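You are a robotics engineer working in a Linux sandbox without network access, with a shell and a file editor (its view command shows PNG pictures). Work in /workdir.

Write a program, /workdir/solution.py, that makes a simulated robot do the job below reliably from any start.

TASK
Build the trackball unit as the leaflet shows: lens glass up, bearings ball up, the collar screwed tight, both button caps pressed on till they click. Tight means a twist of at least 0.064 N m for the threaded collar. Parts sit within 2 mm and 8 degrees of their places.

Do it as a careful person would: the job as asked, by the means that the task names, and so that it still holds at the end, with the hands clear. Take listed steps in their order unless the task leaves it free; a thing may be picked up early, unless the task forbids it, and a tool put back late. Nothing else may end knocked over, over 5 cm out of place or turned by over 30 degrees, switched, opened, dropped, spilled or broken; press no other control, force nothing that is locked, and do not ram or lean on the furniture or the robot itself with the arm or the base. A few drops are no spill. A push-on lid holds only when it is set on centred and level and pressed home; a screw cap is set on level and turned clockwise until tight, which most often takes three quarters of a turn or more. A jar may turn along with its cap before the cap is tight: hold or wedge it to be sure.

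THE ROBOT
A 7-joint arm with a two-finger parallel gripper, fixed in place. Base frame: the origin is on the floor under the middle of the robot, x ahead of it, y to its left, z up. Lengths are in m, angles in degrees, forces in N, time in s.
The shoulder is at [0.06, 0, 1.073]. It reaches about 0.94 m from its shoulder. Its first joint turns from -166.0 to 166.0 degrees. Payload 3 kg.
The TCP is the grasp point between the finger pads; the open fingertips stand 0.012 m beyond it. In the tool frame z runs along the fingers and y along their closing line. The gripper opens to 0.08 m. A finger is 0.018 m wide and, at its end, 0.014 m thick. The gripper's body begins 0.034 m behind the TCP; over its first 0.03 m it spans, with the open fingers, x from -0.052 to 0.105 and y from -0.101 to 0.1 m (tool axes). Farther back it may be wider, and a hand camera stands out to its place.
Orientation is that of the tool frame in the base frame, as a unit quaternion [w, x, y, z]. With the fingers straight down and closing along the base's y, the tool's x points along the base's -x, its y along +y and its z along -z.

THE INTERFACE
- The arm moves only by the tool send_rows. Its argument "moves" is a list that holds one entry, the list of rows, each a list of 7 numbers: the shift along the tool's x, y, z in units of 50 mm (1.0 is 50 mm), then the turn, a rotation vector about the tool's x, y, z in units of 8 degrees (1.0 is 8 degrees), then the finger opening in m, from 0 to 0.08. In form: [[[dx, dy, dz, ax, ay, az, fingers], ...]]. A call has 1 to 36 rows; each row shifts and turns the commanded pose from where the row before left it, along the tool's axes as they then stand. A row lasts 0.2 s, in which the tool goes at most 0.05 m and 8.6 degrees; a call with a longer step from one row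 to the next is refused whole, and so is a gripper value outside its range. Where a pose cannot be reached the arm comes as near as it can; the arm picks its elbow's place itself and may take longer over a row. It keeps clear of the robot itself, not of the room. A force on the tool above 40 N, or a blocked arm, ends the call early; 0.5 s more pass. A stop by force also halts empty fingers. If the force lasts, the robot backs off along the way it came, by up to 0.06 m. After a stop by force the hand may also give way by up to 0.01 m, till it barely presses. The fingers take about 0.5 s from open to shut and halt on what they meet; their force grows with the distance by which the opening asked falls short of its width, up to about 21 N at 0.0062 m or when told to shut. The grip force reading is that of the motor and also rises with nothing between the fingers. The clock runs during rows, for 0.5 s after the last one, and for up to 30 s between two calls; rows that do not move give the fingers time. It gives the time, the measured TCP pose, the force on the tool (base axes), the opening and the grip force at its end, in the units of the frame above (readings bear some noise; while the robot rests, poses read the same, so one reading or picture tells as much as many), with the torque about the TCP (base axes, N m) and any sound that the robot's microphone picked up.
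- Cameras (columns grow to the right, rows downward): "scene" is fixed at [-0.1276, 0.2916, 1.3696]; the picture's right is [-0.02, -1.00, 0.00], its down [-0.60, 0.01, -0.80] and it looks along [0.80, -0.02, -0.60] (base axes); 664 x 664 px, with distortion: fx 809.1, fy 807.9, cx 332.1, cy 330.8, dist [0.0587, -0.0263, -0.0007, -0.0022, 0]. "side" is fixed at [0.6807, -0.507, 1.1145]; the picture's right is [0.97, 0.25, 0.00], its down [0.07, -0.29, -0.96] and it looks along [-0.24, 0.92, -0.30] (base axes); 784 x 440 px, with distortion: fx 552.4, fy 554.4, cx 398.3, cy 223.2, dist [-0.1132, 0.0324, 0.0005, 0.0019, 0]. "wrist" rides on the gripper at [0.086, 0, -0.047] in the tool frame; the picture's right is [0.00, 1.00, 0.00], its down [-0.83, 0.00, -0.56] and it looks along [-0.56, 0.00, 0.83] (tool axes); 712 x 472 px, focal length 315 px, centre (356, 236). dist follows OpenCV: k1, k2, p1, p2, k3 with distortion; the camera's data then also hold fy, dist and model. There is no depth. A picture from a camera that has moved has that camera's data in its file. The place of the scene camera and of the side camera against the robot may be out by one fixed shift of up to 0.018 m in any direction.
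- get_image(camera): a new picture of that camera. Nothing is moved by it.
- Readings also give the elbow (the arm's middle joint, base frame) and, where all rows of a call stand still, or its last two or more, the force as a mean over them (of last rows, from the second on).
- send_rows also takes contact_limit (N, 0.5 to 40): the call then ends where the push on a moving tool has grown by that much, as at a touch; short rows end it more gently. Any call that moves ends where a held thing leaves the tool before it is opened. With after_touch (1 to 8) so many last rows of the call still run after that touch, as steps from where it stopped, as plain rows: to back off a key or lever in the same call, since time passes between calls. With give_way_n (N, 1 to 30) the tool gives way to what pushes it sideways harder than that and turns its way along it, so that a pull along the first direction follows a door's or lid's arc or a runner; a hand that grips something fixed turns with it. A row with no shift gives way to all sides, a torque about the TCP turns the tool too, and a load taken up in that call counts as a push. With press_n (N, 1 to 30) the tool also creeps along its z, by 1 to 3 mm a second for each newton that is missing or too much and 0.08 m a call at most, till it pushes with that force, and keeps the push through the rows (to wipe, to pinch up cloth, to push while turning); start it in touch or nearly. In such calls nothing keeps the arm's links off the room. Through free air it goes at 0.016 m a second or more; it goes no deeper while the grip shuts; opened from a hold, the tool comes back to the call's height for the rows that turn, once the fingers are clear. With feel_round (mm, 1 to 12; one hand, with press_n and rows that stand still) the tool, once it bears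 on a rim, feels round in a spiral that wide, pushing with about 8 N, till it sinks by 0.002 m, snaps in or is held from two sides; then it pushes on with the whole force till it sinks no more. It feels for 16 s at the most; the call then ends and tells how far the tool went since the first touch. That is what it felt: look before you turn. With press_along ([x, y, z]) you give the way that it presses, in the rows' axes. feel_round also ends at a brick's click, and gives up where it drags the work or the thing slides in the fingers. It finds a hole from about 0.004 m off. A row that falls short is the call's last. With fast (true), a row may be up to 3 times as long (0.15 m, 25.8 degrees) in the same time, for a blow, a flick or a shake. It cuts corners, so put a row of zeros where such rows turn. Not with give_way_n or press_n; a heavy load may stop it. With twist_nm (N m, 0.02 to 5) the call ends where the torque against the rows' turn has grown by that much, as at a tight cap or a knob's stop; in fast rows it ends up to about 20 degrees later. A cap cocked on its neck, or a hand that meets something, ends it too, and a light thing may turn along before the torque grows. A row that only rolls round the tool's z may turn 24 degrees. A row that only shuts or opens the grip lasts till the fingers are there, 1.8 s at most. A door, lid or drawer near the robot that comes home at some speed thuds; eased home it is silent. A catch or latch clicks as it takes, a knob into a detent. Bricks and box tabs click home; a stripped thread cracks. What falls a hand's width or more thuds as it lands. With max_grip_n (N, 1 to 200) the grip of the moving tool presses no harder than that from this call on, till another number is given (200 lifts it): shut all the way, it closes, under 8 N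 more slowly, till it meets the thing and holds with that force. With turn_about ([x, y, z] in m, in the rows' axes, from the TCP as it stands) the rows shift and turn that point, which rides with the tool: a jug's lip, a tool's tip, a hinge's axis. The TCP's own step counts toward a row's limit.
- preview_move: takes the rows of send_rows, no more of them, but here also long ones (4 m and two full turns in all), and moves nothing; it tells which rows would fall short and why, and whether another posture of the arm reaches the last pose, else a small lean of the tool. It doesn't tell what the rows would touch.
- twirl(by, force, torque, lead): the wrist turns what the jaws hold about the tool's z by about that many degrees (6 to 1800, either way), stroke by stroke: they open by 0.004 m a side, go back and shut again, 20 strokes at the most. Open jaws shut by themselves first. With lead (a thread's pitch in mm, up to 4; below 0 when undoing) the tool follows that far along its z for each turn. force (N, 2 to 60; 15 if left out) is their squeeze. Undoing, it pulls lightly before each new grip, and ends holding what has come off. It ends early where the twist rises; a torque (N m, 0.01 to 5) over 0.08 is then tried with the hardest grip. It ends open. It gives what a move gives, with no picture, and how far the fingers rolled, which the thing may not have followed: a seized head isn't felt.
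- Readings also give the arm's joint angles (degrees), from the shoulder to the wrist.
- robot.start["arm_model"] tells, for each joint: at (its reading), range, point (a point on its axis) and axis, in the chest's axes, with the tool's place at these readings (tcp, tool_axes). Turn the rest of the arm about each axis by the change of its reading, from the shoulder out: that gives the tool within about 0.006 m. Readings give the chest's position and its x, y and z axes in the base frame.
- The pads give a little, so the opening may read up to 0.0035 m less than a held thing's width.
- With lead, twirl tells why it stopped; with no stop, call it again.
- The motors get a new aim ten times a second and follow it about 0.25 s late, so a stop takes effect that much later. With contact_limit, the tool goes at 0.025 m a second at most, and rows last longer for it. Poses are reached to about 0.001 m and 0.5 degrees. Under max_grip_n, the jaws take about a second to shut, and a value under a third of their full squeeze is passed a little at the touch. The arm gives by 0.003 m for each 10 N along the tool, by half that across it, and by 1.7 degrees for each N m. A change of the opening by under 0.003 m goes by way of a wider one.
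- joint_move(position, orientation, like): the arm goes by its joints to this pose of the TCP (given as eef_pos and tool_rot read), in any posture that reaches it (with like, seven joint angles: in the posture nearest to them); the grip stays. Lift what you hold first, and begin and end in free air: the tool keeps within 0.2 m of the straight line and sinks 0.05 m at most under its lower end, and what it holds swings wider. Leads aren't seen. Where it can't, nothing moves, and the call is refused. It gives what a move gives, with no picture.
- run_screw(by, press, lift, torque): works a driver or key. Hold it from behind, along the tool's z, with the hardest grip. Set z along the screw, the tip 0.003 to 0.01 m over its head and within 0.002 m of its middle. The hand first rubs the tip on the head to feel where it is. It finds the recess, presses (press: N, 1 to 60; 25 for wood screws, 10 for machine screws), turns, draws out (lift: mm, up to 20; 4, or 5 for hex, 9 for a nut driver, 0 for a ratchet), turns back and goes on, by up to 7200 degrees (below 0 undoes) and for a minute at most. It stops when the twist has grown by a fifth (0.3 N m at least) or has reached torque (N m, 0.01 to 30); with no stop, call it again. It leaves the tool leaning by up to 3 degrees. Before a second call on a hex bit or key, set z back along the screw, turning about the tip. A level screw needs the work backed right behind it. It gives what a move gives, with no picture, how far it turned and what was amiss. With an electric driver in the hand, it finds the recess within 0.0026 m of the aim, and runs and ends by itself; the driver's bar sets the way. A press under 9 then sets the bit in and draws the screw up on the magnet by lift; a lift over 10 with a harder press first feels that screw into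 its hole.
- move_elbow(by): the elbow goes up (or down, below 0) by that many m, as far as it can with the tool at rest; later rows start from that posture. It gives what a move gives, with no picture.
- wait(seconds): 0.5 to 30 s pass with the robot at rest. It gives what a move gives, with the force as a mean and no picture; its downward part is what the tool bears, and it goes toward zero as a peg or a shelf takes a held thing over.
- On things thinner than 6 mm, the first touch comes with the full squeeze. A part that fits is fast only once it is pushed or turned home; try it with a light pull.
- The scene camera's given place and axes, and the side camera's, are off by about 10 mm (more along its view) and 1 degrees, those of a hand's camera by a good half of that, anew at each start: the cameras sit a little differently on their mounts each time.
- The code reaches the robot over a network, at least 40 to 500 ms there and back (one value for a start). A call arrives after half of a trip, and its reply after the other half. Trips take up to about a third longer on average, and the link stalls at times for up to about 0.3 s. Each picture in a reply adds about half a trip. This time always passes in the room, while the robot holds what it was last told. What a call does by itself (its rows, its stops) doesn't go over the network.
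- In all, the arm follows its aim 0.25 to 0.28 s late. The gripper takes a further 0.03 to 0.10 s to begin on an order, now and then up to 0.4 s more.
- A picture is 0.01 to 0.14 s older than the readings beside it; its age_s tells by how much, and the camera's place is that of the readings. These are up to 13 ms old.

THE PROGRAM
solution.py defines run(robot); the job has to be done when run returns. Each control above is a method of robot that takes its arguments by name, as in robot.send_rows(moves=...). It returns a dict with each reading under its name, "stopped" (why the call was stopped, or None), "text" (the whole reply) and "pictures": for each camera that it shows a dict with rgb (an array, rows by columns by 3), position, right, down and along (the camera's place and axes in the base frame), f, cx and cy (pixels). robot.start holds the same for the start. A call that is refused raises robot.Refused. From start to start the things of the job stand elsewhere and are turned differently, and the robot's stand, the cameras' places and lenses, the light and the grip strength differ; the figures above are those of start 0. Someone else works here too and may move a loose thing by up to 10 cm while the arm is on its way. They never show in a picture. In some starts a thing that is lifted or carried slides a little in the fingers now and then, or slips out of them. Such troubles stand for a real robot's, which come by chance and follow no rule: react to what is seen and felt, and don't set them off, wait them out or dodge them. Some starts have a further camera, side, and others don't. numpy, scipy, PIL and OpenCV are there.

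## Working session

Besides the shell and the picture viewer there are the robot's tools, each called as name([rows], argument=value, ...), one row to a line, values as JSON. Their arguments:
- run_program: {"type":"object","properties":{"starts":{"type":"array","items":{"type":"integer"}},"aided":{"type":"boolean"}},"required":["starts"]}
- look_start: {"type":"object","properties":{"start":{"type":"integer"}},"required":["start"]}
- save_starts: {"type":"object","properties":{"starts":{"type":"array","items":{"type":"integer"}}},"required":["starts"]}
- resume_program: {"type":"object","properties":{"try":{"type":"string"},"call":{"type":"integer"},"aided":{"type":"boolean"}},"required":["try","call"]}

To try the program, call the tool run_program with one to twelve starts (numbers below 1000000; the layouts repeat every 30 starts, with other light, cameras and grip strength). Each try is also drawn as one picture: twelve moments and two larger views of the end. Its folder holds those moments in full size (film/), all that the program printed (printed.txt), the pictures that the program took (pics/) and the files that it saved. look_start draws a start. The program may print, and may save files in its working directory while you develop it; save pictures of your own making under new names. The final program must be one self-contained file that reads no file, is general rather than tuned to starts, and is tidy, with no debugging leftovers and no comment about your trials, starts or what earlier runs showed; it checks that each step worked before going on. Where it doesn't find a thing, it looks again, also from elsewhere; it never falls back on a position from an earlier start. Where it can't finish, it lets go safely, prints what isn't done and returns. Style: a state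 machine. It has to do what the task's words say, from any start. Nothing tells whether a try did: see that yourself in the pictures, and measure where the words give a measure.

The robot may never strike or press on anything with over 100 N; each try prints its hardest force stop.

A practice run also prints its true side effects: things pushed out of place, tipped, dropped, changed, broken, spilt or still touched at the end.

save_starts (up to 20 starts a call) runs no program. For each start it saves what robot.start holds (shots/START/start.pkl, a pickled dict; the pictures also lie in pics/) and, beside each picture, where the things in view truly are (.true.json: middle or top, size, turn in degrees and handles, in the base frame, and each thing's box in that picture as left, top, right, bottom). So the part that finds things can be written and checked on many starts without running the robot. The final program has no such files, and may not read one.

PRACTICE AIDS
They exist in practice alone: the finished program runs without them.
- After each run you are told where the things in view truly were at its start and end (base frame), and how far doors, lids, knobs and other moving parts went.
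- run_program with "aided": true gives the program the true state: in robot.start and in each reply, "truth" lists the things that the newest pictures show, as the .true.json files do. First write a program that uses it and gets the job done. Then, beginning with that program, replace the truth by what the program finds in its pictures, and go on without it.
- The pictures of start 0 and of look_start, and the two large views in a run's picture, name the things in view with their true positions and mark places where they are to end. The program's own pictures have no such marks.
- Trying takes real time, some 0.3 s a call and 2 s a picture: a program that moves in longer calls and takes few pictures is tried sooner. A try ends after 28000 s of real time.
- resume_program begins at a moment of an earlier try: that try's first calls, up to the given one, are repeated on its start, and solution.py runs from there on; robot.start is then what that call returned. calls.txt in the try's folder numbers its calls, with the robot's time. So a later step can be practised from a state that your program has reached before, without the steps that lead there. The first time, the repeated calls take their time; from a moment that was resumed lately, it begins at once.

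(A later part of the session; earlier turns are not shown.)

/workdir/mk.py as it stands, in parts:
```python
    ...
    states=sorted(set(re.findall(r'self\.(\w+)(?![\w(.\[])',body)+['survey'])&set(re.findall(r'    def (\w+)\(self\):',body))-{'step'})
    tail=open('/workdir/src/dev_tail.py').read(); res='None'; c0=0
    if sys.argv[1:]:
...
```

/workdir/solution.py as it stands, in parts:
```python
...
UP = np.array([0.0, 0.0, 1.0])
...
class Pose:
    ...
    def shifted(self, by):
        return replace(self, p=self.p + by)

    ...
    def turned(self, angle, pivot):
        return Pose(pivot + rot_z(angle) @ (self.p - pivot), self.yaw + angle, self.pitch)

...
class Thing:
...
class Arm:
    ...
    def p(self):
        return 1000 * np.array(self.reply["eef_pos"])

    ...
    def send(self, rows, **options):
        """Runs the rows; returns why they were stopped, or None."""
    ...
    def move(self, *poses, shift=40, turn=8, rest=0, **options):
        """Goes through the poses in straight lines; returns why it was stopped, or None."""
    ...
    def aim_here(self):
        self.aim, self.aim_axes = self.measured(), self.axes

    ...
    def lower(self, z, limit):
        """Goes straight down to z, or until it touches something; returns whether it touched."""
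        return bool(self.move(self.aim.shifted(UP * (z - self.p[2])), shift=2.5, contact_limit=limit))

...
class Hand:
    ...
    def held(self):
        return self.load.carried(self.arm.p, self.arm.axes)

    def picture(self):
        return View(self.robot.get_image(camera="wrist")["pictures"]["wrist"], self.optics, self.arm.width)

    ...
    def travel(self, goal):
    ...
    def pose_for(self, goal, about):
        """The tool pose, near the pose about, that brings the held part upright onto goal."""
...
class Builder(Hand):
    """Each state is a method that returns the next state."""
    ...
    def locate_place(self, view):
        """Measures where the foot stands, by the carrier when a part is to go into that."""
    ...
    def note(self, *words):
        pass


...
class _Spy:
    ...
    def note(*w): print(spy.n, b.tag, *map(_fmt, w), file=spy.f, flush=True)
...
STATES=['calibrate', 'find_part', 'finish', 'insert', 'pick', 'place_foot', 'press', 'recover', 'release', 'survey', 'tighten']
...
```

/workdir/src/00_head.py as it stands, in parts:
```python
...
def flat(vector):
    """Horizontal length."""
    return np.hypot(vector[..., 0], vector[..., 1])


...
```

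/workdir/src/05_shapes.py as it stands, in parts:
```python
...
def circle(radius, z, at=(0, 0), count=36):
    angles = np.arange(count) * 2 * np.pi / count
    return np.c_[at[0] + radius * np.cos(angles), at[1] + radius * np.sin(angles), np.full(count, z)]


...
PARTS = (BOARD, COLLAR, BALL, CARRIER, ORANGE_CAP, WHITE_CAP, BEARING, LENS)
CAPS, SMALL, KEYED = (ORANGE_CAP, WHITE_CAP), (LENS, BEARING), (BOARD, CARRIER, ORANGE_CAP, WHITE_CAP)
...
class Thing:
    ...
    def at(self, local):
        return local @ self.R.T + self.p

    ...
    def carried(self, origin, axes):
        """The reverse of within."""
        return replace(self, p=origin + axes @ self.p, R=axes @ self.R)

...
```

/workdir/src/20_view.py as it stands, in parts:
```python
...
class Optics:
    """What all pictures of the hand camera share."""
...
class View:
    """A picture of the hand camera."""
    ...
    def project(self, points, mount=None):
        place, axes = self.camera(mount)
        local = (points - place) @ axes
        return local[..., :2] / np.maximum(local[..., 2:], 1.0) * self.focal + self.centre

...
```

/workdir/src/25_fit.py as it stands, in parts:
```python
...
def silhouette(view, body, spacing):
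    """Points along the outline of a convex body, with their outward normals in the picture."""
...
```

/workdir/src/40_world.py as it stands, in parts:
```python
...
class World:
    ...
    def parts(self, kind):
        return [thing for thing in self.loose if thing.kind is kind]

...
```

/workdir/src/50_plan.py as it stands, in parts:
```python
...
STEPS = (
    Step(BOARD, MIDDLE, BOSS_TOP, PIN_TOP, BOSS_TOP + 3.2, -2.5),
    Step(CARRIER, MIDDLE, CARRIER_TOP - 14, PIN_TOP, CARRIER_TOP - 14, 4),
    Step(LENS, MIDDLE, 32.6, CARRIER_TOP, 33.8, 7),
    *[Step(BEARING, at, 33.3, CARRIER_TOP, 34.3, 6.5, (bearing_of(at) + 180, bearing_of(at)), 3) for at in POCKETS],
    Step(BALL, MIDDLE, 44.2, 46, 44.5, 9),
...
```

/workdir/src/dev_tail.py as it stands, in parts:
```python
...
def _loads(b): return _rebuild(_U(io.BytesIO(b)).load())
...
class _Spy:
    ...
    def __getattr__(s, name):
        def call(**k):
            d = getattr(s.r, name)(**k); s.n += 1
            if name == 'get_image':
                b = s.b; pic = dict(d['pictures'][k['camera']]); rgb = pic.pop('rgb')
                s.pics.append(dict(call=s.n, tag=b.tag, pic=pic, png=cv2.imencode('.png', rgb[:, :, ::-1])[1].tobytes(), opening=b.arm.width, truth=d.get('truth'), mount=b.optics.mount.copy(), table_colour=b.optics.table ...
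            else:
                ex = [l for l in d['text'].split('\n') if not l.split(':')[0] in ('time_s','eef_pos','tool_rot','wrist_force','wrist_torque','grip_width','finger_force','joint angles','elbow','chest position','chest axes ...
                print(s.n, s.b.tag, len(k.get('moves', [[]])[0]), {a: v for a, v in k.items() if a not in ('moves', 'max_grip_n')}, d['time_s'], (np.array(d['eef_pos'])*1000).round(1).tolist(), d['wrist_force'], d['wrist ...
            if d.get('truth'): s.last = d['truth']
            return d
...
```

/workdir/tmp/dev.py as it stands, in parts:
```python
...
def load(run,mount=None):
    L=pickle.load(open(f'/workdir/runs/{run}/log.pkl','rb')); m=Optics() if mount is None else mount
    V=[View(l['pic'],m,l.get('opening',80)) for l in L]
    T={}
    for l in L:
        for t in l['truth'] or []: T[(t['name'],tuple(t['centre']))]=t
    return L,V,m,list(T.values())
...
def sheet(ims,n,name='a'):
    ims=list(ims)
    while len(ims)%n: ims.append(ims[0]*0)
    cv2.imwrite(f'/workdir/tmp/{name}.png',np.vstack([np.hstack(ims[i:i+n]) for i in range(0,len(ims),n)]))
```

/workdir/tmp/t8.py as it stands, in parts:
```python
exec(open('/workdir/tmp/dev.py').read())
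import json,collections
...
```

View /workdir/runs/016_start0/film.png

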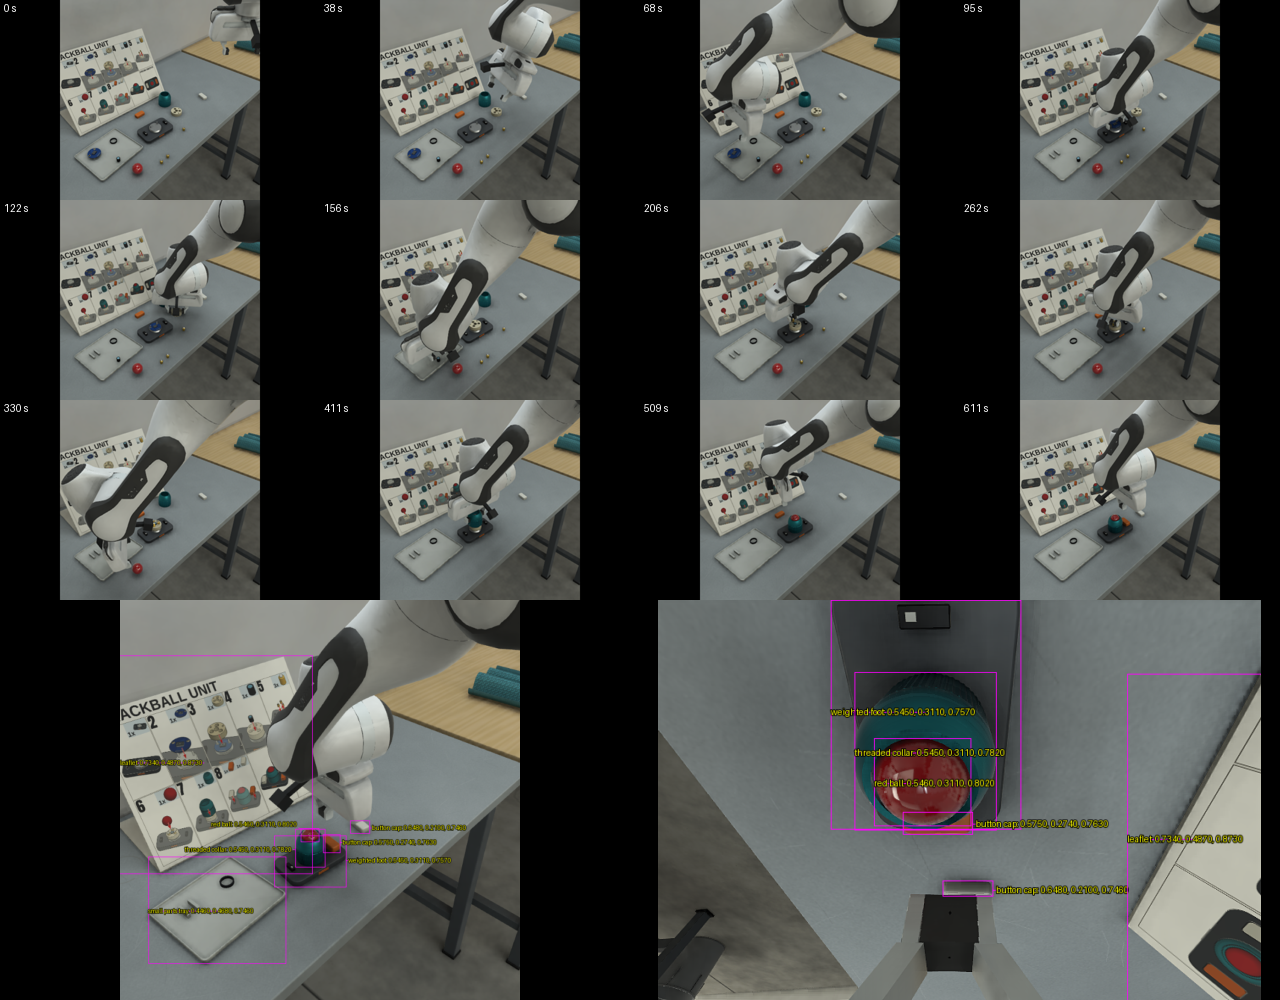

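```bash
cd /workdir; cat >> tmp/dev.py <<'E'
CALL0=0
exec(open('/workdir/src/dev_tail.py').read())
def pics(run):
    L=pickle.load(open(glob.glob(f'/workdir/runs/{run}*/log.pkl')[0],'rb'))['pics']; out={}
    for l in L:
        rgb=cv2.imdecode(np.frombuffer(l['png'],np.uint8),1)[:,:,::-1]
        v=View(dict(l['pic'],rgb=rgb),Optics(l['mount'].copy(),l['table_colour']),l['opening']); v.tag=l['tag']; v.truth=l['truth']; v.world,v.load=_loads(l['known']); out[l['call']]=v
    return out
def crop(v,at,half=60,size=360,things=(),label=''):
    im=v.rgb[:,:,::-1].copy(); c=v.project(np.array(at,float)); k=size/2/half; A=np.array([[k,0,size/2-k*c[0]],[0,k,size/2-k*c[1]]]); out=cv2.warpAffine(im,A,(size,size),flags=cv2.INTER_CUBIC)
    for b in [t.at(b) for t in things for b,_ in t.kind.outline]:
        for u in v.project(silhouette(v,b,2.5)[0]):
            u=A@[*u,1]
            if abs(u).max()<3000: cv2.circle(out,tuple((u*16).astype(int)),12,(255,0,255),-1,cv2.LINE_AA,4)
    cv2.putText(out,label,(4,16),0,.55,(0,0,255),2); return out
E
cat > tmp/v.py <<'E'
# v.py RUN calls [half]: crops round the TCP, or whole pictures with half=0
exec(open('/workdir/tmp/dev.py').read())
P=pics(sys.argv[1]); half=int(sys.argv[3]) if sys.argv[3:] else 70; ims=[]
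for c in map(int,sys.argv[2].split(',')):
    c=min(P,key=lambda k:abs(k-c)); v=P[c]
    if half: ims.append(crop(v,v.tcp+v.tool_axes[:,2]*16,half,things=[v.load.carried(v.tcp,v.tool_axes)] if v.load else [],label=f'{c} {v.tag}'))
    else:
        im=v.rgb[:,:,::-1].copy(); cv2.putText(im,f'{c} {v.tag}',(4,16),0,.55,(0,0,255),2); ims.append(im)
sheet(ims,min(len(ims),4 if half else 2))
E
python3 tmp/v.py 016 120,122,130,138,147,164,170,178,187,202,208,217; sed -n '/^12[1-9] /p;/^13[0-9] /p;/^14[0-6] /p' runs/016_start0/calls.log | cut -c1-170
```

```text
121 insert:bearing3 14 {} 205.8 [558.6, 320.7, 801.9] [0.4, 0.5, -1.1] [0.03, 0.03, -0.01] 0.0089 21.2 ['mean force: [-0.05, -0.16, -0.65]']
123 insert:bearing3 3 {} 207.2 [558.8, 321.3, 798.7] [0.9, -1.3, 0.0] [0.02, -0.03, 0.02] 0.0089 21.3 []
124 insert:bearing3 3 {} 208.4 [557.5, 321.3, 800.0] [-0.2, 0.1, 0.5] [-0.01, 0.0, 0.0] 0.0089 20.6 []
125 insert:bearing3 3 {} 209.7 [558.6, 321.1, 799.3] [0.1, -0.2, 0.5] [-0.01, -0.01, -0.01] 0.0089 20.4 []
126 insert:bearing3 3 {} 210.9 [558.5, 322.4, 799.4] [0.2, -0.2, 0.6] [0.01, -0.01, 0.0] 0.0089 21.4 []
127 insert:bearing3 3 {} 212.1 [558.5, 321.1, 799.3] [0.7, -0.6, -0.5] [0.0, 0.0, -0.03] 0.0089 21.1 []
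128 insert:bearing3 3 {'contact_limit': 4} 213.3 [559.1, 321.3, 798.0] [-0.4, -1.3, 0.5] [0.0, 0.02, 0.0] 0.0089 21.2 ["stopped in row 3: the force on the tool changed by
129 insert:bearing3 3 {} 214.5 [558.8, 321.2, 802.4] [0.4, 0.3, -0.1] [-0.01, 0.0, 0.01] 0.0089 21.2 ['mean force: [-0.09, -0.09, -0.04]']
131 insert:bearing3 3 {} 215.9 [557.9, 321.4, 803.4] [0.4, 0.5, 0.3] [0.0, -0.03, -0.04] 0.0089 21.5 []
132 insert:bearing3 3 {} 217.1 [559.1, 322.7, 804.0] [0.3, -0.2, 0.2] [0.03, 0.02, 0.0] 0.0089 21.1 []
133 insert:bearing3 3 {} 218.3 [559.2, 321.3, 803.0] [-0.6, 1.0, 0.4] [-0.01, 0.0, -0.02] 0.0089 21.0 []
134 insert:bearing3 3 {} 219.6 [559.1, 321.5, 803.3] [-0.2, -0.2, 0.1] [0.01, 0.0, -0.01] 0.0089 20.9 []
135 insert:bearing3 3 {} 220.8 [559.0, 321.5, 803.3] [-0.2, 0.1, -0.6] [0.06, 0.0, 0.0] 0.0089 20.8 []
136 insert:bearing3 3 {'contact_limit': 4} 222.2 [559.0, 322.4, 798.4] [0.0, 0.7, 0.6] [0.01, 0.01, 0.01] 0.0089 20.8 ["stopped in row 3: the force on the tool changed by
137 insert:bearing3 3 {} 223.4 [558.5, 321.8, 806.7] [1.6, 0.3, -0.2] [0.0, -0.02, -0.02] 0.0089 20.8 ['mean force: [-0.11, -0.23, 0.04]']
139 insert:bearing3 3 {} 224.8 [559.0, 320.6, 807.9] [0.6, -0.1, 0.8] [-0.01, 0.0, 0.03] 0.0089 21.3 []
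140 insert:bearing3 3 {} 226.1 [559.0, 320.7, 807.4] [0.2, -0.1, -0.5] [0.02, 0.02, 0.01] 0.0089 20.5 []
141 insert:bearing3 3 {} 227.3 [557.8, 321.9, 807.8] [-0.6, 0.0, -0.4] [0.01, 0.0, 0.03] 0.0089 20.9 []
142 insert:bearing3 3 {} 228.5 [559.1, 320.7, 807.8] [0.1, 0.5, -0.3] [0.03, 0.04, 0.01] 0.0089 21.1 []
143 insert:bearing3 3 {} 229.7 [559.1, 320.7, 807.8] [0.2, -0.6, 0.0] [0.01, -0.03, -0.02] 0.0089 21.6 []
144 insert:bearing3 3 {'contact_limit': 4} 230.9 [559.1, 320.7, 800.8] [-0.1, -0.1, 0.2] [0.03, 0.01, 0.02] 0.0089 21.0 []
145 release:bearing3 1 {} 231.9 [559.1, 320.7, 800.9] [-0.2, 0.1, 0.8] [0.02, 0.01, 0.0] 0.0147 0.0 ['mean force: [0.37, 0.17, -0.12]']
146 release:bearing3 4 {} 233.3 [558.9, 320.8, 814.3] [0.4, -0.4, -0.5] [-0.01, -0.01, -0.02] 0.0147 0.0 ['mean force: [-0.04, -0.16, 0.12]']
```

View /workdir/tmp/a.png

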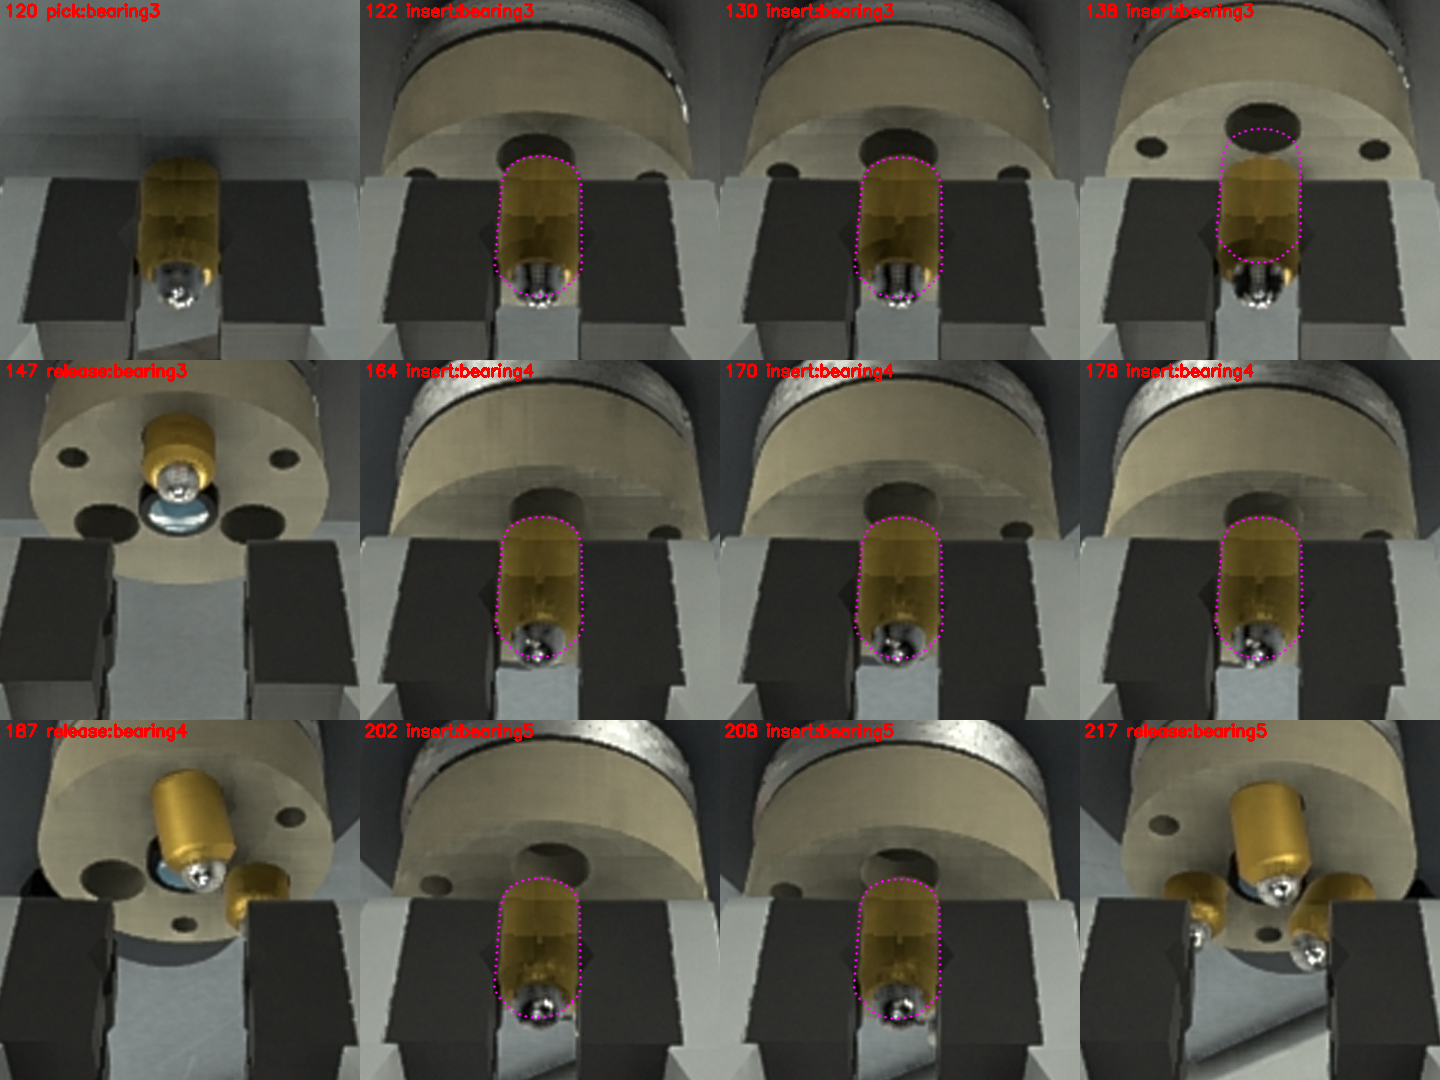

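```bash
cd /workdir; cat > tmp/x1.py <<'E'
def experiment(self):
    arm, step, release = self.arm, self.step, self.transfer.release
    self.travel(self.pose_for(step.goal(self.world.foot, step.entry + 4), release))
    view = self.picture(); guide = self.locate_place(view); hole = guide.at(step.at)
    def goal(off, h):
        g = Thing(step.kind, hole + [*off, 0], guide.R); g.p[2] = self.world.table + step.entry + h; return self.pose_for(g, release)
    def err(): return np.r_[(self.held.p - hole)[:2], self.held.p[2] - self.world.table]
    g = goal((0, 0), 3); rng = np.random.default_rng(0)
    for name in ('3mm', '1.3mm', 'roll', '8mm', 'lower'):
        E = []
        for i in range(6):
            a = g.shifted(np.r_[rng.normal(0, .3, 2), 0])
            if name == 'roll': arm.move(a.shifted(3 * UP).turned(3, a.p), a.turned(3, a.p), a, rest=1)
            elif name == 'lower': arm.move(a.shifted(5 * UP)); arm.move(a, shift=2.5, contact_limit=4)
            else: arm.move(a.shifted(float(name[:-2]) * UP), a, rest=1)
            E.append(arm.p - a.p)
        self.note(name, np.array(E).T)
    for off in ((0.8, 0), (-0.8, 0), (0, 1.2), (0, -1.2), (1.5, 1.5)):
        arm.move(goal(off, 4), goal(off, 1.5)); e0 = err()
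        t = arm.lower(arm.p[2] - 6.5, limit=4); e1 = err(); t0 = arm.reply['time_s']
        if t:
            arm.send([[0] * 7] * 2, press_n=8, feel_round=3); arm.aim_here()
        self.note(off, e0, t, e1, '->', err(), arm.force, arm.reply['time_s'] - t0, arm.reply['stopped'], [x['centre'] for x in self.robot.last if 'foot' in x['name'] or 'carrier' in x['name']])
        arm.move(arm.aim.shifted(UP * (step.entry + 4 - err()[2])), shift=3, rest=1)
        self.picture()
Builder.experiment = experiment; STATES.append('experiment')
E
python3 mk.py 016 120 experiment; cat tmp/x1.py >> solution.py
```

```text
1539129
```

resume_program(try="runs/016_start0", call=120, aided=true)

```text
start 0: the program ran to its end; ended at 320 s after 62 calls; force stops 0; side effects: tb bearing is still touched; picture: runs/017_start0/film.png
truly, at the start (base frame, m): weighted foot middle [0.545, 0.311, 0.757], turned -52.0 degrees; blue sensor board middle [0.435, 0.516, 0.755], turned -22.0 degrees; bearing carrier middle [0.651, 0.224, 0.747], turned 173.0 degrees; lens barrel middle [0.408, 0.433, 0.751], turned 70.0 degrees; ball bearing unit middle [0.397, 0.292, 0.748], turned -163.0 degrees; ball bearing unit middle [0.549, 0.204, 0.748], turned 12.0 degrees; ball bearing unit middle [0.42, 0.27, 0.748], turned 105.0 degrees; red ball middle [0.364, 0.368, 0.757], turned 116.0 degrees; threaded collar middle [0.718, 0.269, 0.766], turned 57.0 degrees; button cap middle [0.759, 0.098, 0.746], turned -60.0 degrees; button cap middle [0.641, 0.374, 0.746], turned 42.0 degrees
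truly, at the end (base frame, m): weighted foot middle [0.546, 0.309, 0.757], turned -54.0 degrees; blue sensor board middle [0.546, 0.309, 0.766], turned -56.0 degrees; bearing carrier middle [0.546, 0.309, 0.773], turned -56.0 degrees; lens barrel middle [0.546, 0.309, 0.776], turned 61.0 degrees; ball bearing unit middle [0.397, 0.292, 0.748], turned -163.0 degrees; ball bearing unit middle [0.549, 0.204, 0.748], turned 12.0 degrees; ball bearing unit middle [0.556, 0.32, 0.796], turned 120.0 degrees; red ball middle [0.364, 0.368, 0.757], turned 116.0 degrees; threaded collar middle [0.718, 0.269, 0.766], turned 57.0 degrees; button cap middle [0.759, 0.098, 0.746], turned -60.0 degrees; button cap middle [0.641, 0.374, 0.746], turned 42.0 degrees; small parts tray middle [0.446, 0.468, 0.746], turned -42.0 degrees; leaflet middle [0.734, 0.487, 0.873], turned -50.0 degrees
```

```bash
cd /workdir; cut -c1-330 runs/017_start0/dev.log; python3 tmp/v.py 017 122,160,165,170,175,180,185,190
```

```text
120 experiment:bearing3 >> t=202.3 real=0 cpu=0
122 experiment:bearing3  refit carrier d [-0.13, 0.45, 0.0] -0.44 s 0.91
128 experiment:bearing3 3mm [[0.49, 0.23, 0.49, -0.17, 0.34, 0.31], [0.46, 0.29, 0.11, -0.07, 0.4, 0.0], [-0.51, -0.21, -0.01, -0.01, -0.41, -0.21]]
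134 experiment:bearing3 1.3mm [[0.92, 0.6, 0.39, 0.1, 0.26, 0.32], [-0.02, 0.14, -0.09, 0.5, 0.31, -0.09], [0.29, 0.19, -0.01, -0.51, -0.71, -0.71]]
140 experiment:bearing3 roll [[0.55, 1.05, 0.86, 0.43, 0.37, 0.26], [0.79, 0.09, 0.85, 0.28, -0.35, 0.51], [-0.01, -0.11, 0.09, 0.19, -0.01, -0.01]]
146 experiment:bearing3 8mm [[0.32, 1.09, 0.6, -0.28, -0.06, 0.79], [0.36, -0.13, 0.06, 0.38, 0.81, -0.27], [0.09, -0.01, -0.41, -0.11, -0.71, -0.31]]
158 experiment:bearing3 lower [[0.48, 1.22, 1.33, 0.51, 1.5, 0.28], [-0.08, 0.58, 0.12, 0.1, 0.61, 0.42], [-0.71, -0.11, -0.01, -0.71, 0.19, -0.21]]
161 experiment:bearing3 (0.8, 0) [1.49, 0.35, 40.9] True [2.09, 0.85, 39.4] -> [-0.08, -1.95, 33.11] [-2.41, -0.27, 7.6] 16.50 stopped in row 2: it sank and bears again, or is held from two sides; the commanded pose is now the measured one [[0.546, 0.31, 0.757], [0.546, 0.31, 0.772]]
166 experiment:bearing3 (-0.8, 0) [-0.11, 0.51, 40.38] True [-0.01, 0.81, 35.88] -> [-0.24, -5.05, 33.16] [-0.11, -1.12, 7.56] 7.20 stopped in row 2: it sank and bears again, or is held from two sides; the commanded pose is now the measured one [[0.547, 0.307, 0.757], [0.546, 0.307, 0.772]]
171 experiment:bearing3 (0, 1.2) [-0.09, 1.22, 40.89] True [0.11, 1.62, 35.89] -> [2.0, -6.52, 32.8] [-0.96, -0.65, 7.69] 11.70 stopped in row 2: it sank and bears again, or is held from two sides; the commanded pose is now the measured one [[0.548, 0.305, 0.757], [0.548, 0.305, 0.772]]
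176 experiment:bearing3 (0, -1.2) [-0.34, -0.28, 40.9] True [-0.68, -0.16, 35.9] -> [1.5, -4.28, 33.27] [-0.39, -0.93, 7.81] 16.60 stopped in row 2: it sank and bears again, or is held from two sides; the commanded pose is now the measured one [[0.546, 0.309, 0.757], [0.546, 0.309, 0.772]]
180 experiment:bearing3 (1.5, 1.5) [1.9, 1.98, 40.99] False [2.1, 1.88, 34.69] -> [2.1, 1.88, 34.69] [0.6, -0.4, 2.5] 0.00 None [[0.546, 0.309, 0.757], [0.546, 0.309, 0.773]]
182 experiment:bearing3 END real=274
```

View /workdir/tmp/a.png

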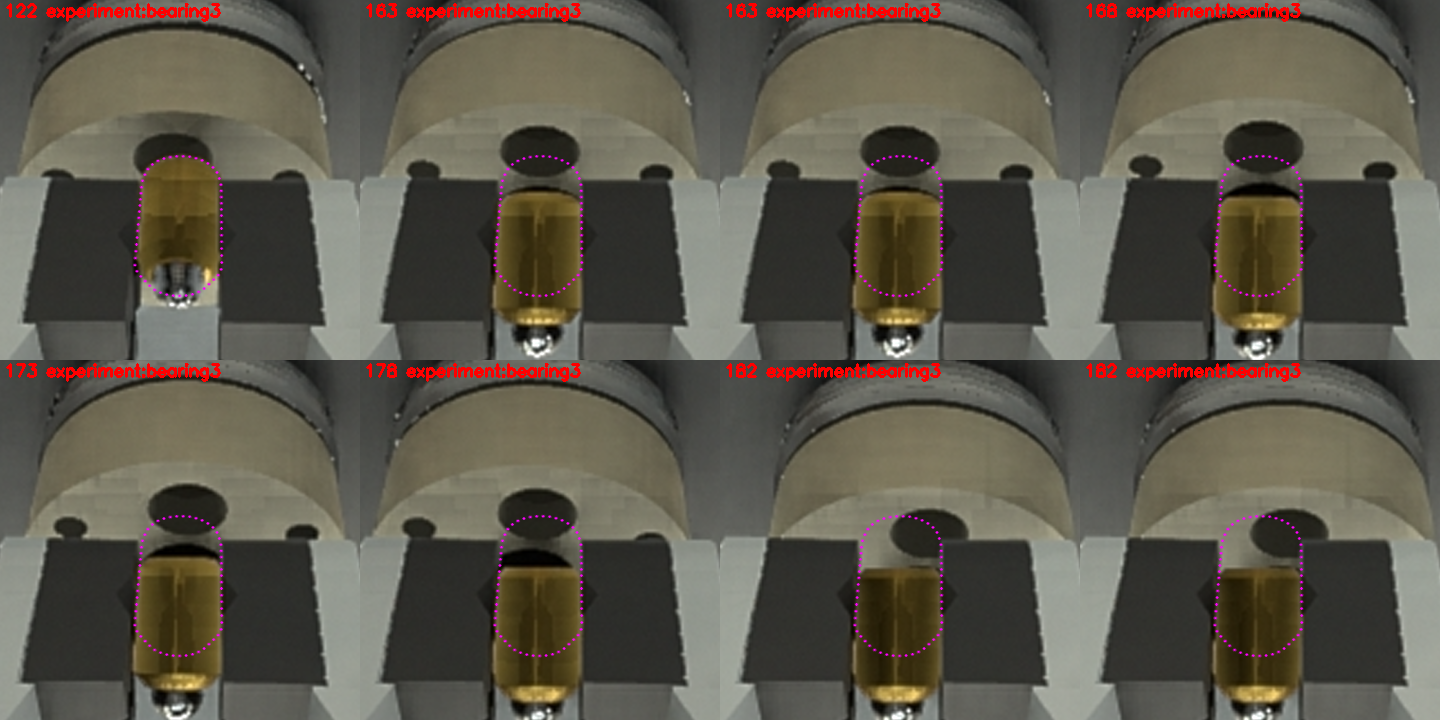

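```bash
cd /workdir; grep -l "small steps\|err \[" runs/00*/printed.txt; cut -c1-150 runs/005_start0/printed.txt | head -75
```

```text
runs/004_start0/printed.txt
runs/005_start0/printed.txt
 [  65.6  -50.7 -251.9] err [ 0.   0.7 -0.7] [0.   0.11 0.  ] [1.7, 23.7, -1.5, 128.9, 1.4, 27.6, -0.9] 2.0
 [0, 0, 0] err [ 0.   0.8 -0.6] [0. 0. 0.] [1.7, 23.6, -1.5, 129.0, 1.3, 27.3, -0.9] 1.4
 [0, 0, 0] err [ 0.   0.8 -0.7] [0. 0. 0.] [1.7, 23.6, -1.5, 129.0, 1.3, 27.3, -0.9] 1.4
 [0, 0, 0] err [ 0.   0.8 -0.7] [0. 0. 0.] [1.7, 23.6, -1.5, 129.0, 1.3, 27.3, -0.9] 1.5
 [0.4, 0, 0] err [-0.4  0.8 -0.6] [0. 0. 0.] [1.7, 23.6, -1.5, 129.0, 1.3, 27.3, -0.9] 0.8
 [0.4, 0, 0] err [ 0.3  0.4 -0.7] [0. 0. 0.] [1.7, 23.7, -1.5, 128.8, 1.3, 27.4, -0.9] 0.8
 [0.4, 0, 0] err [-0.1  0.4 -0.7] [0. 0. 0.] [1.7, 23.7, -1.5, 128.8, 1.3, 27.4, -0.9] 0.8
 [0.4, 0, 0] err [0.3 0.4 0.5] [0. 0. 0.] [1.7, 23.7, -1.5, 128.6, 1.3, 27.6, -0.9] 0.8
 [0.4, 0, 0] err [-0.2  0.4  0.4] [0. 0. 0.] [1.7, 23.7, -1.5, 128.6, 1.3, 27.6, -0.9] 0.8
 [0.4, 0, 0] err [-0.5  0.4  0.4] [0. 0. 0.] [1.7, 23.7, -1.5, 128.6, 1.3, 27.6, -0.9] 0.8
 [0.4, 0, 0] err [0.2 0.3 0.5] [0. 0. 0.] [1.7, 23.8, -1.5, 128.4, 1.3, 27.7, -0.9] 0.8
 [0.4, 0, 0] err [-0.3  0.3  0.4] [0. 0. 0.] [1.7, 23.8, -1.5, 128.4, 1.3, 27.7, -0.9] 0.9
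 [0.4, 0, 0] err [0.6 0.6 0.5] [0. 0. 0.] [1.7, 23.9, -1.5, 128.2, 1.3, 27.8, -0.9] 0.8
 [0.4, 0, 0] err [0.1 0.7 0.4] [0. 0. 0.] [1.7, 23.9, -1.5, 128.2, 1.3, 27.8, -0.9] 0.8
 [-0.4, 0, 0] err [0.6 0.7 0.4] [0. 0. 0.] [1.7, 23.9, -1.5, 128.2, 1.3, 27.8, -0.9] 0.8
 [-0.4, 0, 0] err [1.  0.7 0.4] [0. 0. 0.] [1.7, 23.9, -1.5, 128.2, 1.3, 27.8, -0.9] 0.8
 [-0.4, 0, 0] err [0.1 0.2 0.1] [0. 0. 0.] [1.7, 23.8, -1.5, 128.5, 1.3, 27.7, -0.9] 0.9
 [-0.4, 0, 0] err [0.7 0.2 0.2] [0. 0. 0.] [1.7, 23.8, -1.5, 128.4, 1.3, 27.7, -0.9] 0.8
 [-0.4, 0, 0] err [-0.1  0.5  0.4] [0. 0. 0.] [1.7, 23.7, -1.5, 128.7, 1.3, 27.6, -0.9] 0.8
 [-0.4, 0, 0] err [0.5 0.5 0.5] [0. 0. 0.] [1.7, 23.7, -1.5, 128.6, 1.3, 27.6, -0.9] 0.8
 [-0.4, 0, 0] err [0.8 0.5 0.4] [0. 0. 0.] [1.7, 23.7, -1.5, 128.6, 1.3, 27.6, -0.9] 0.8
 [-0.4, 0, 0] err [-0.1  0.4  0.2] [0. 0. 0.] [1.7, 23.6, -1.5, 128.9, 1.3, 27.5, -0.9] 0.8
 [-0.4, 0, 0] err [0.4 0.3 0.2] [0. 0. 0.] [1.7, 23.6, -1.5, 128.9, 1.3, 27.5, -0.9] 0.8
 [-0.4, 0, 0] err [0.8 0.4 0.2] [0. 0. 0.] [1.7, 23.6, -1.5, 128.9, 1.3, 27.5, -0.9] 0.9
 [0, 0.4, 0] err [ 0.8 -0.1  0.2] [0. 0. 0.] [1.7, 23.6, -1.5, 128.9, 1.3, 27.5, -0.9] 0.8
 [0, 0.4, 0] err [ 0.8 -0.5  0.2] [0. 0. 0.] [1.7, 23.6, -1.5, 128.9, 1.3, 27.5, -0.9] 0.8
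 [0, 0.4, 0] err [-0.2  0.4  0.5] [0. 0. 0.] [1.8, 23.5, -1.5, 129.1, 1.3, 27.4, -0.7] 0.8
 [0, 0.4, 0] err [-0.2 -0.1  0.5] [0. 0. 0.] [1.8, 23.5, -1.5, 129.1, 1.3, 27.4, -0.7] 0.8
 [0, 0.4, 0] err [-0.1  0.6  0.2] [0. 0. 0.] [1.9, 23.5, -1.5, 129.1, 1.3, 27.4, -0.6] 0.8
 [0, 0.4, 0] err [-0.2  0.1  0.2] [0. 0. 0.] [1.9, 23.5, -1.5, 129.1, 1.3, 27.4, -0.6] 0.8
 [0, 0.4, 0] err [-0.2 -0.3  0.2] [0. 0. 0.] [1.9, 23.5, -1.5, 129.1, 1.3, 27.4, -0.6] 0.8
 [0, 0.4, 0] err [0.  0.4 0.4] [0. 0. 0.] [2.0, 23.5, -1.5, 129.1, 1.3, 27.4, -0.5] 0.9
 [0, 0, -0.5] err [-0.1  0.3  0.9] [0. 0. 0.] [2.0, 23.5, -1.5, 129.1, 1.3, 27.4, -0.5] 0.8
 [0, 0, -0.5] err [-0.1  0.3 -0. ] [0. 0. 0.] [2.0, 23.6, -1.5, 129.0, 1.3, 27.3, -0.5] 0.8
 [0, 0, -0.5] err [-0.2  0.3  0.6] [0. 0. 0.] [2.0, 23.6, -1.5, 129.0, 1.3, 27.3, -0.5] 0.8
 [0, 0, -0.5] err [-0.1  0.2  0.1] [0. 0. 0.] [2.0, 23.8, -1.5, 129.0, 1.3, 27.2, -0.5] 0.8
 [0, 0, -0.5] err [-0.2  0.2  0.7] [0. 0. 0.] [2.0, 23.8, -1.5, 129.0, 1.3, 27.2, -0.5] 0.8
 [0, 0, -0.5] err [0.1 0.4 0.3] [0. 0. 0.] [2.0, 23.9, -1.5, 129.0, 1.3, 27.1, -0.5] 0.9
 [0, 0, -0.5] err [0.  0.4 0.9] [0. 0. 0.] [2.0, 23.9, -1.5, 129.0, 1.3, 27.1, -0.5] 0.8
 [0, 0, -0.5] err [0.  0.2 0.2] [0. 0. 0.] [2.0, 24.1, -1.5, 129.0, 1.3, 27.0, -0.5] 0.8
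 [0, 0, 10] err [-0.3  0.3 -0.1] [ 0.   -0.11  0.  ] [2.0, 22.7, -1.5, 129.2, 1.2, 28.0, -0.5] 0.8
 [0, 0, -10] err [0.2 0.3 0.2] [0. 0. 0.] [2.0, 24.1, -1.5, 128.9, 1.3, 26.9, -0.5] 0.8
 [0, 0, 10] err [-0.3  0.5  0.1] [0. 0. 0.] [2.0, 22.6, -1.5, 129.2, 1.2, 28.1, -0.5] 0.8
 [0, 0, -10] err [0.3 0.3 1.1] [0. 0. 0.] [2.0, 23.9, -1.5, 129.0, 1.3, 27.1, -0.5] 0.8
 [0, 0, 10] err [-0.5  0.4 -0.1] [ 0.   -0.11  0.  ] [2.0, 22.7, -1.5, 129.3, 1.2, 28.0, -0.5] 0.8
 [0, 0, -10] err [0.3 0.5 0.9] [ 0.   -0.11  0.  ] [1.9, 24.0, -1.5, 129.0, 1.3, 27.0, -0.5] 0.9
 [0, 0, 10] err [0.1 0.4 0.1] [ 0.   -0.11  0.  ] [2.0, 22.7, -1.5, 129.1, 1.2, 28.1, -0.5] 2.6
 [0, 0, -10] err [ 0.6  0.2 -0.2] [0. 0. 0.] [1.9, 24.2, -1.4, 128.8, 1.3, 27.0, -0.5] 2.6
 [0, 0, 10] err [0.3 0.4 0.9] [ 0.   -0.11  0.  ] [2.0, 22.6, -1.5, 129.1, 1.2, 28.2, -0.4] 2.6
 [0, 0, -10] err [ 0.   0.2 -0.1] [ 0.   -0.11  0.  ] [1.9, 24.1, -1.4, 129.0, 1.3, 26.9, -0.5] 2.6
 [0, 0, 10] err [ 0.7  0.4 -0.1] [0. 0. 0.] [2.0, 22.8, -1.5, 129.0, 1.2, 28.2, -0.4] 2.6
 [0, 0, -10] err [ 0.6  0.4 -0.1] [0. 0. 0.] [1.9, 24.2, -1.4, 128.8, 1.3, 27.0, -0.5] 2.6
 [0, 0, 10] err [-0.4  0.2 -0.1] [0. 0. 0.] [2.0, 22.7, -1.5, 129.3, 1.2, 28.0, -0.4] 1.0
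 [0, 0, -10] err [ 0.7  0.1 -0.1] [0. 0. 0.] [1.9, 24.2, -1.4, 128.8, 1.3, 27.0, -0.5] 1.1
 [0, 0, 10] err [ 0.3  0.5 -0.4] [0. 0. 0.] [1.9, 22.8, -1.5, 129.1, 1.2, 28.1, -0.4] 1.0
 [0, 0, -10] err [0.3 0.4 0.4] [ 0.   -0.11  0.  ] [1.9, 24.1, -1.4, 128.9, 1.2, 27.0, -0.5] 1.0
 [0, 0, -2] err [ 0.4  0.3 -0.2] [0. 0. 0.] [1.9, 24.4, -1.4, 128.8, 1.3, 26.7, -0.5] 0.8
 [0, 0, -2] err [ 0.2  0.2 -0. ] [0. 0. 0.] [1.9, 24.7, -1.4, 128.8, 1.3, 26.5, -0.5] 0.8
 [0, 0, -2] err [ 0.4  0.3 -0.1] [0. 0. 0.] [1.9, 25.0, -1.4, 128.7, 1.3, 26.3, -0.5] 0.8
 [0, 0, -2] err [ 0.3  0.3 -0.3] [0. 0. 0.] [1.9, 25.3, -1.4, 128.7, 1.3, 26.0, -0.5] 0.9
 [2, 0, 0] err [ 0.7  0.3 -0.1] [0. 0. 0.] [1.8, 25.5, -1.4, 128.2, 1.3, 26.2, -0.5] 0.8
 [2, 0, 0] err [ 0.3 -0.9 -0. ] [0. 0. 0.] [1.7, 25.7, -1.4, 127.8, 1.3, 26.4, -0.7] 0.8
 [2, 0, 0] err [ 0.4  0.3 -0.3] [0. 0. 0.] [1.8, 25.9, -1.4, 127.4, 1.3, 26.6, -0.5] 0.8
 [2, 0, 0] err [ 0.5  0.1 -0.3] [0. 0. 0.] [1.8, 26.2, -1.4, 127.0, 1.3, 26.8, -0.6] 0.8
```

```bash
cd /workdir; grep -c . runs/016_start0/calls.log; grep "heard" runs/016_start0/calls.log | cut -c1-250; sed -n '/^31[3-7] /p;/^38[0-2] /p' runs/016_start0/calls.log | cut -c1-220; cat > tmp/t9.py <<'E'
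exec(open('/workdir/tmp/dev.py').read())
P=pics('016'); print(list(P)); ims=[]
for c in (110,113,120,195,80,85,94,96,105,381,375,356):
    c=min(P,key=lambda k:abs(k-c)); v=P[c]
    kind=[k for k in PARTS if k.name in v.tag][0]
    t=v.load.carried(v.tcp,v.tool_axes) if v.load else (min(v.world.parts(kind),key=lambda t:flat(t.p-v.tcp)) if v.world.parts(kind) else STEPS[2].goal(v.world.foot))
    ims.append(crop(v,t.middle,34 if kind in SMALL else 100,label=f'{c} {v.tag}'))
sheet(ims,4)
E
python3 tmp/t9.py
```

```text
300
363 press:orange cap8 2 {'press_n': 15, 'feel_round': 2} 578.6 [575.1, 273.3, 774.7] [1.2, 0.2, 0.5] [0.03, 0.02, -0.02] 0.0389 21.0 ['mean force: [-1.44, -1.3, 9.35]', 'the tool went since the first touch: [-0.0004, 0.0001, -0.0012]', 'heard: snap',
313 tighten:collar7 24 {'press_n': 3, 'twist_nm': 0.08} 499.0 [545.9, 310.1, 792.5] [0.9, -2.2, 0.7] [-0.01, 0.0, 0.01] 0.0531 14.4 ['stopped in row 11: the torque grew by the amount asked; the commanded pose is now the 
314 tighten:collar7 2 {} 500.0 [545.8, 310.1, 792.5] [0.9, -0.6, -0.4] [-0.01, -0.03, 0.06] 0.0531 14.4 []
315 tighten:collar7 2 {} 501.0 [545.8, 310.0, 792.5] [-0.3, -1.3, -0.2] [0.0, 0.01, 0.07] 0.0531 14.4 []
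316 tighten:collar7 2 {} 502.0 [545.7, 310.0, 792.5] [1.1, 0.4, 0.0] [0.01, -0.02, 0.35] 0.0531 13.9 []
317 release:collar7 1 {} 503.0 [545.8, 310.1, 792.5] [-0.1, 0.1, -1.0] [-0.01, 0.02, 0.04] 0.063 0.0 ['mean force: [0.07, -0.02, -0.11]']
380 pick:white cap9 1 {} 606.7 [758.4, 98.8, 756.9] [-0.1, 0.2, -0.5] [0.03, -0.01, 0.01] 0.039 20.8 ['mean force: [-0.01, -0.05, -0.11]']
382 insert:white cap9 24 {} 611.0 [575.7, 287.9, 840.4] [-1.4, 2.3, 0.9] [-0.22, -0.12, 0.01] 0.0 15.7 ['stopped in row 17: the held thing left the tool; the commanded pose is now the measured one']
[2, 4, 6, 8, 10, 12, 14, 16, 19, 21, 23, 25, 28, 31, 34, 42, 44, 53, 56, 58, 61, 66, 68, 77, 80, 82, 85, 94, 96, 105, 108, 110, 113, 120, 122, 130, 138, 147, 150, 153, 156, 162, 164, 170, 178, 187, 190, 192, 195, 200, 202, 208, 217, 220, 222, 225, 233, 235, 243, 251, 260, 263, 265, 268, 274, 276, 319, 322, 324, 327, 333, 335, 341, 344, 348, 354, 356, 366, 369, 371, 375, 381]
```

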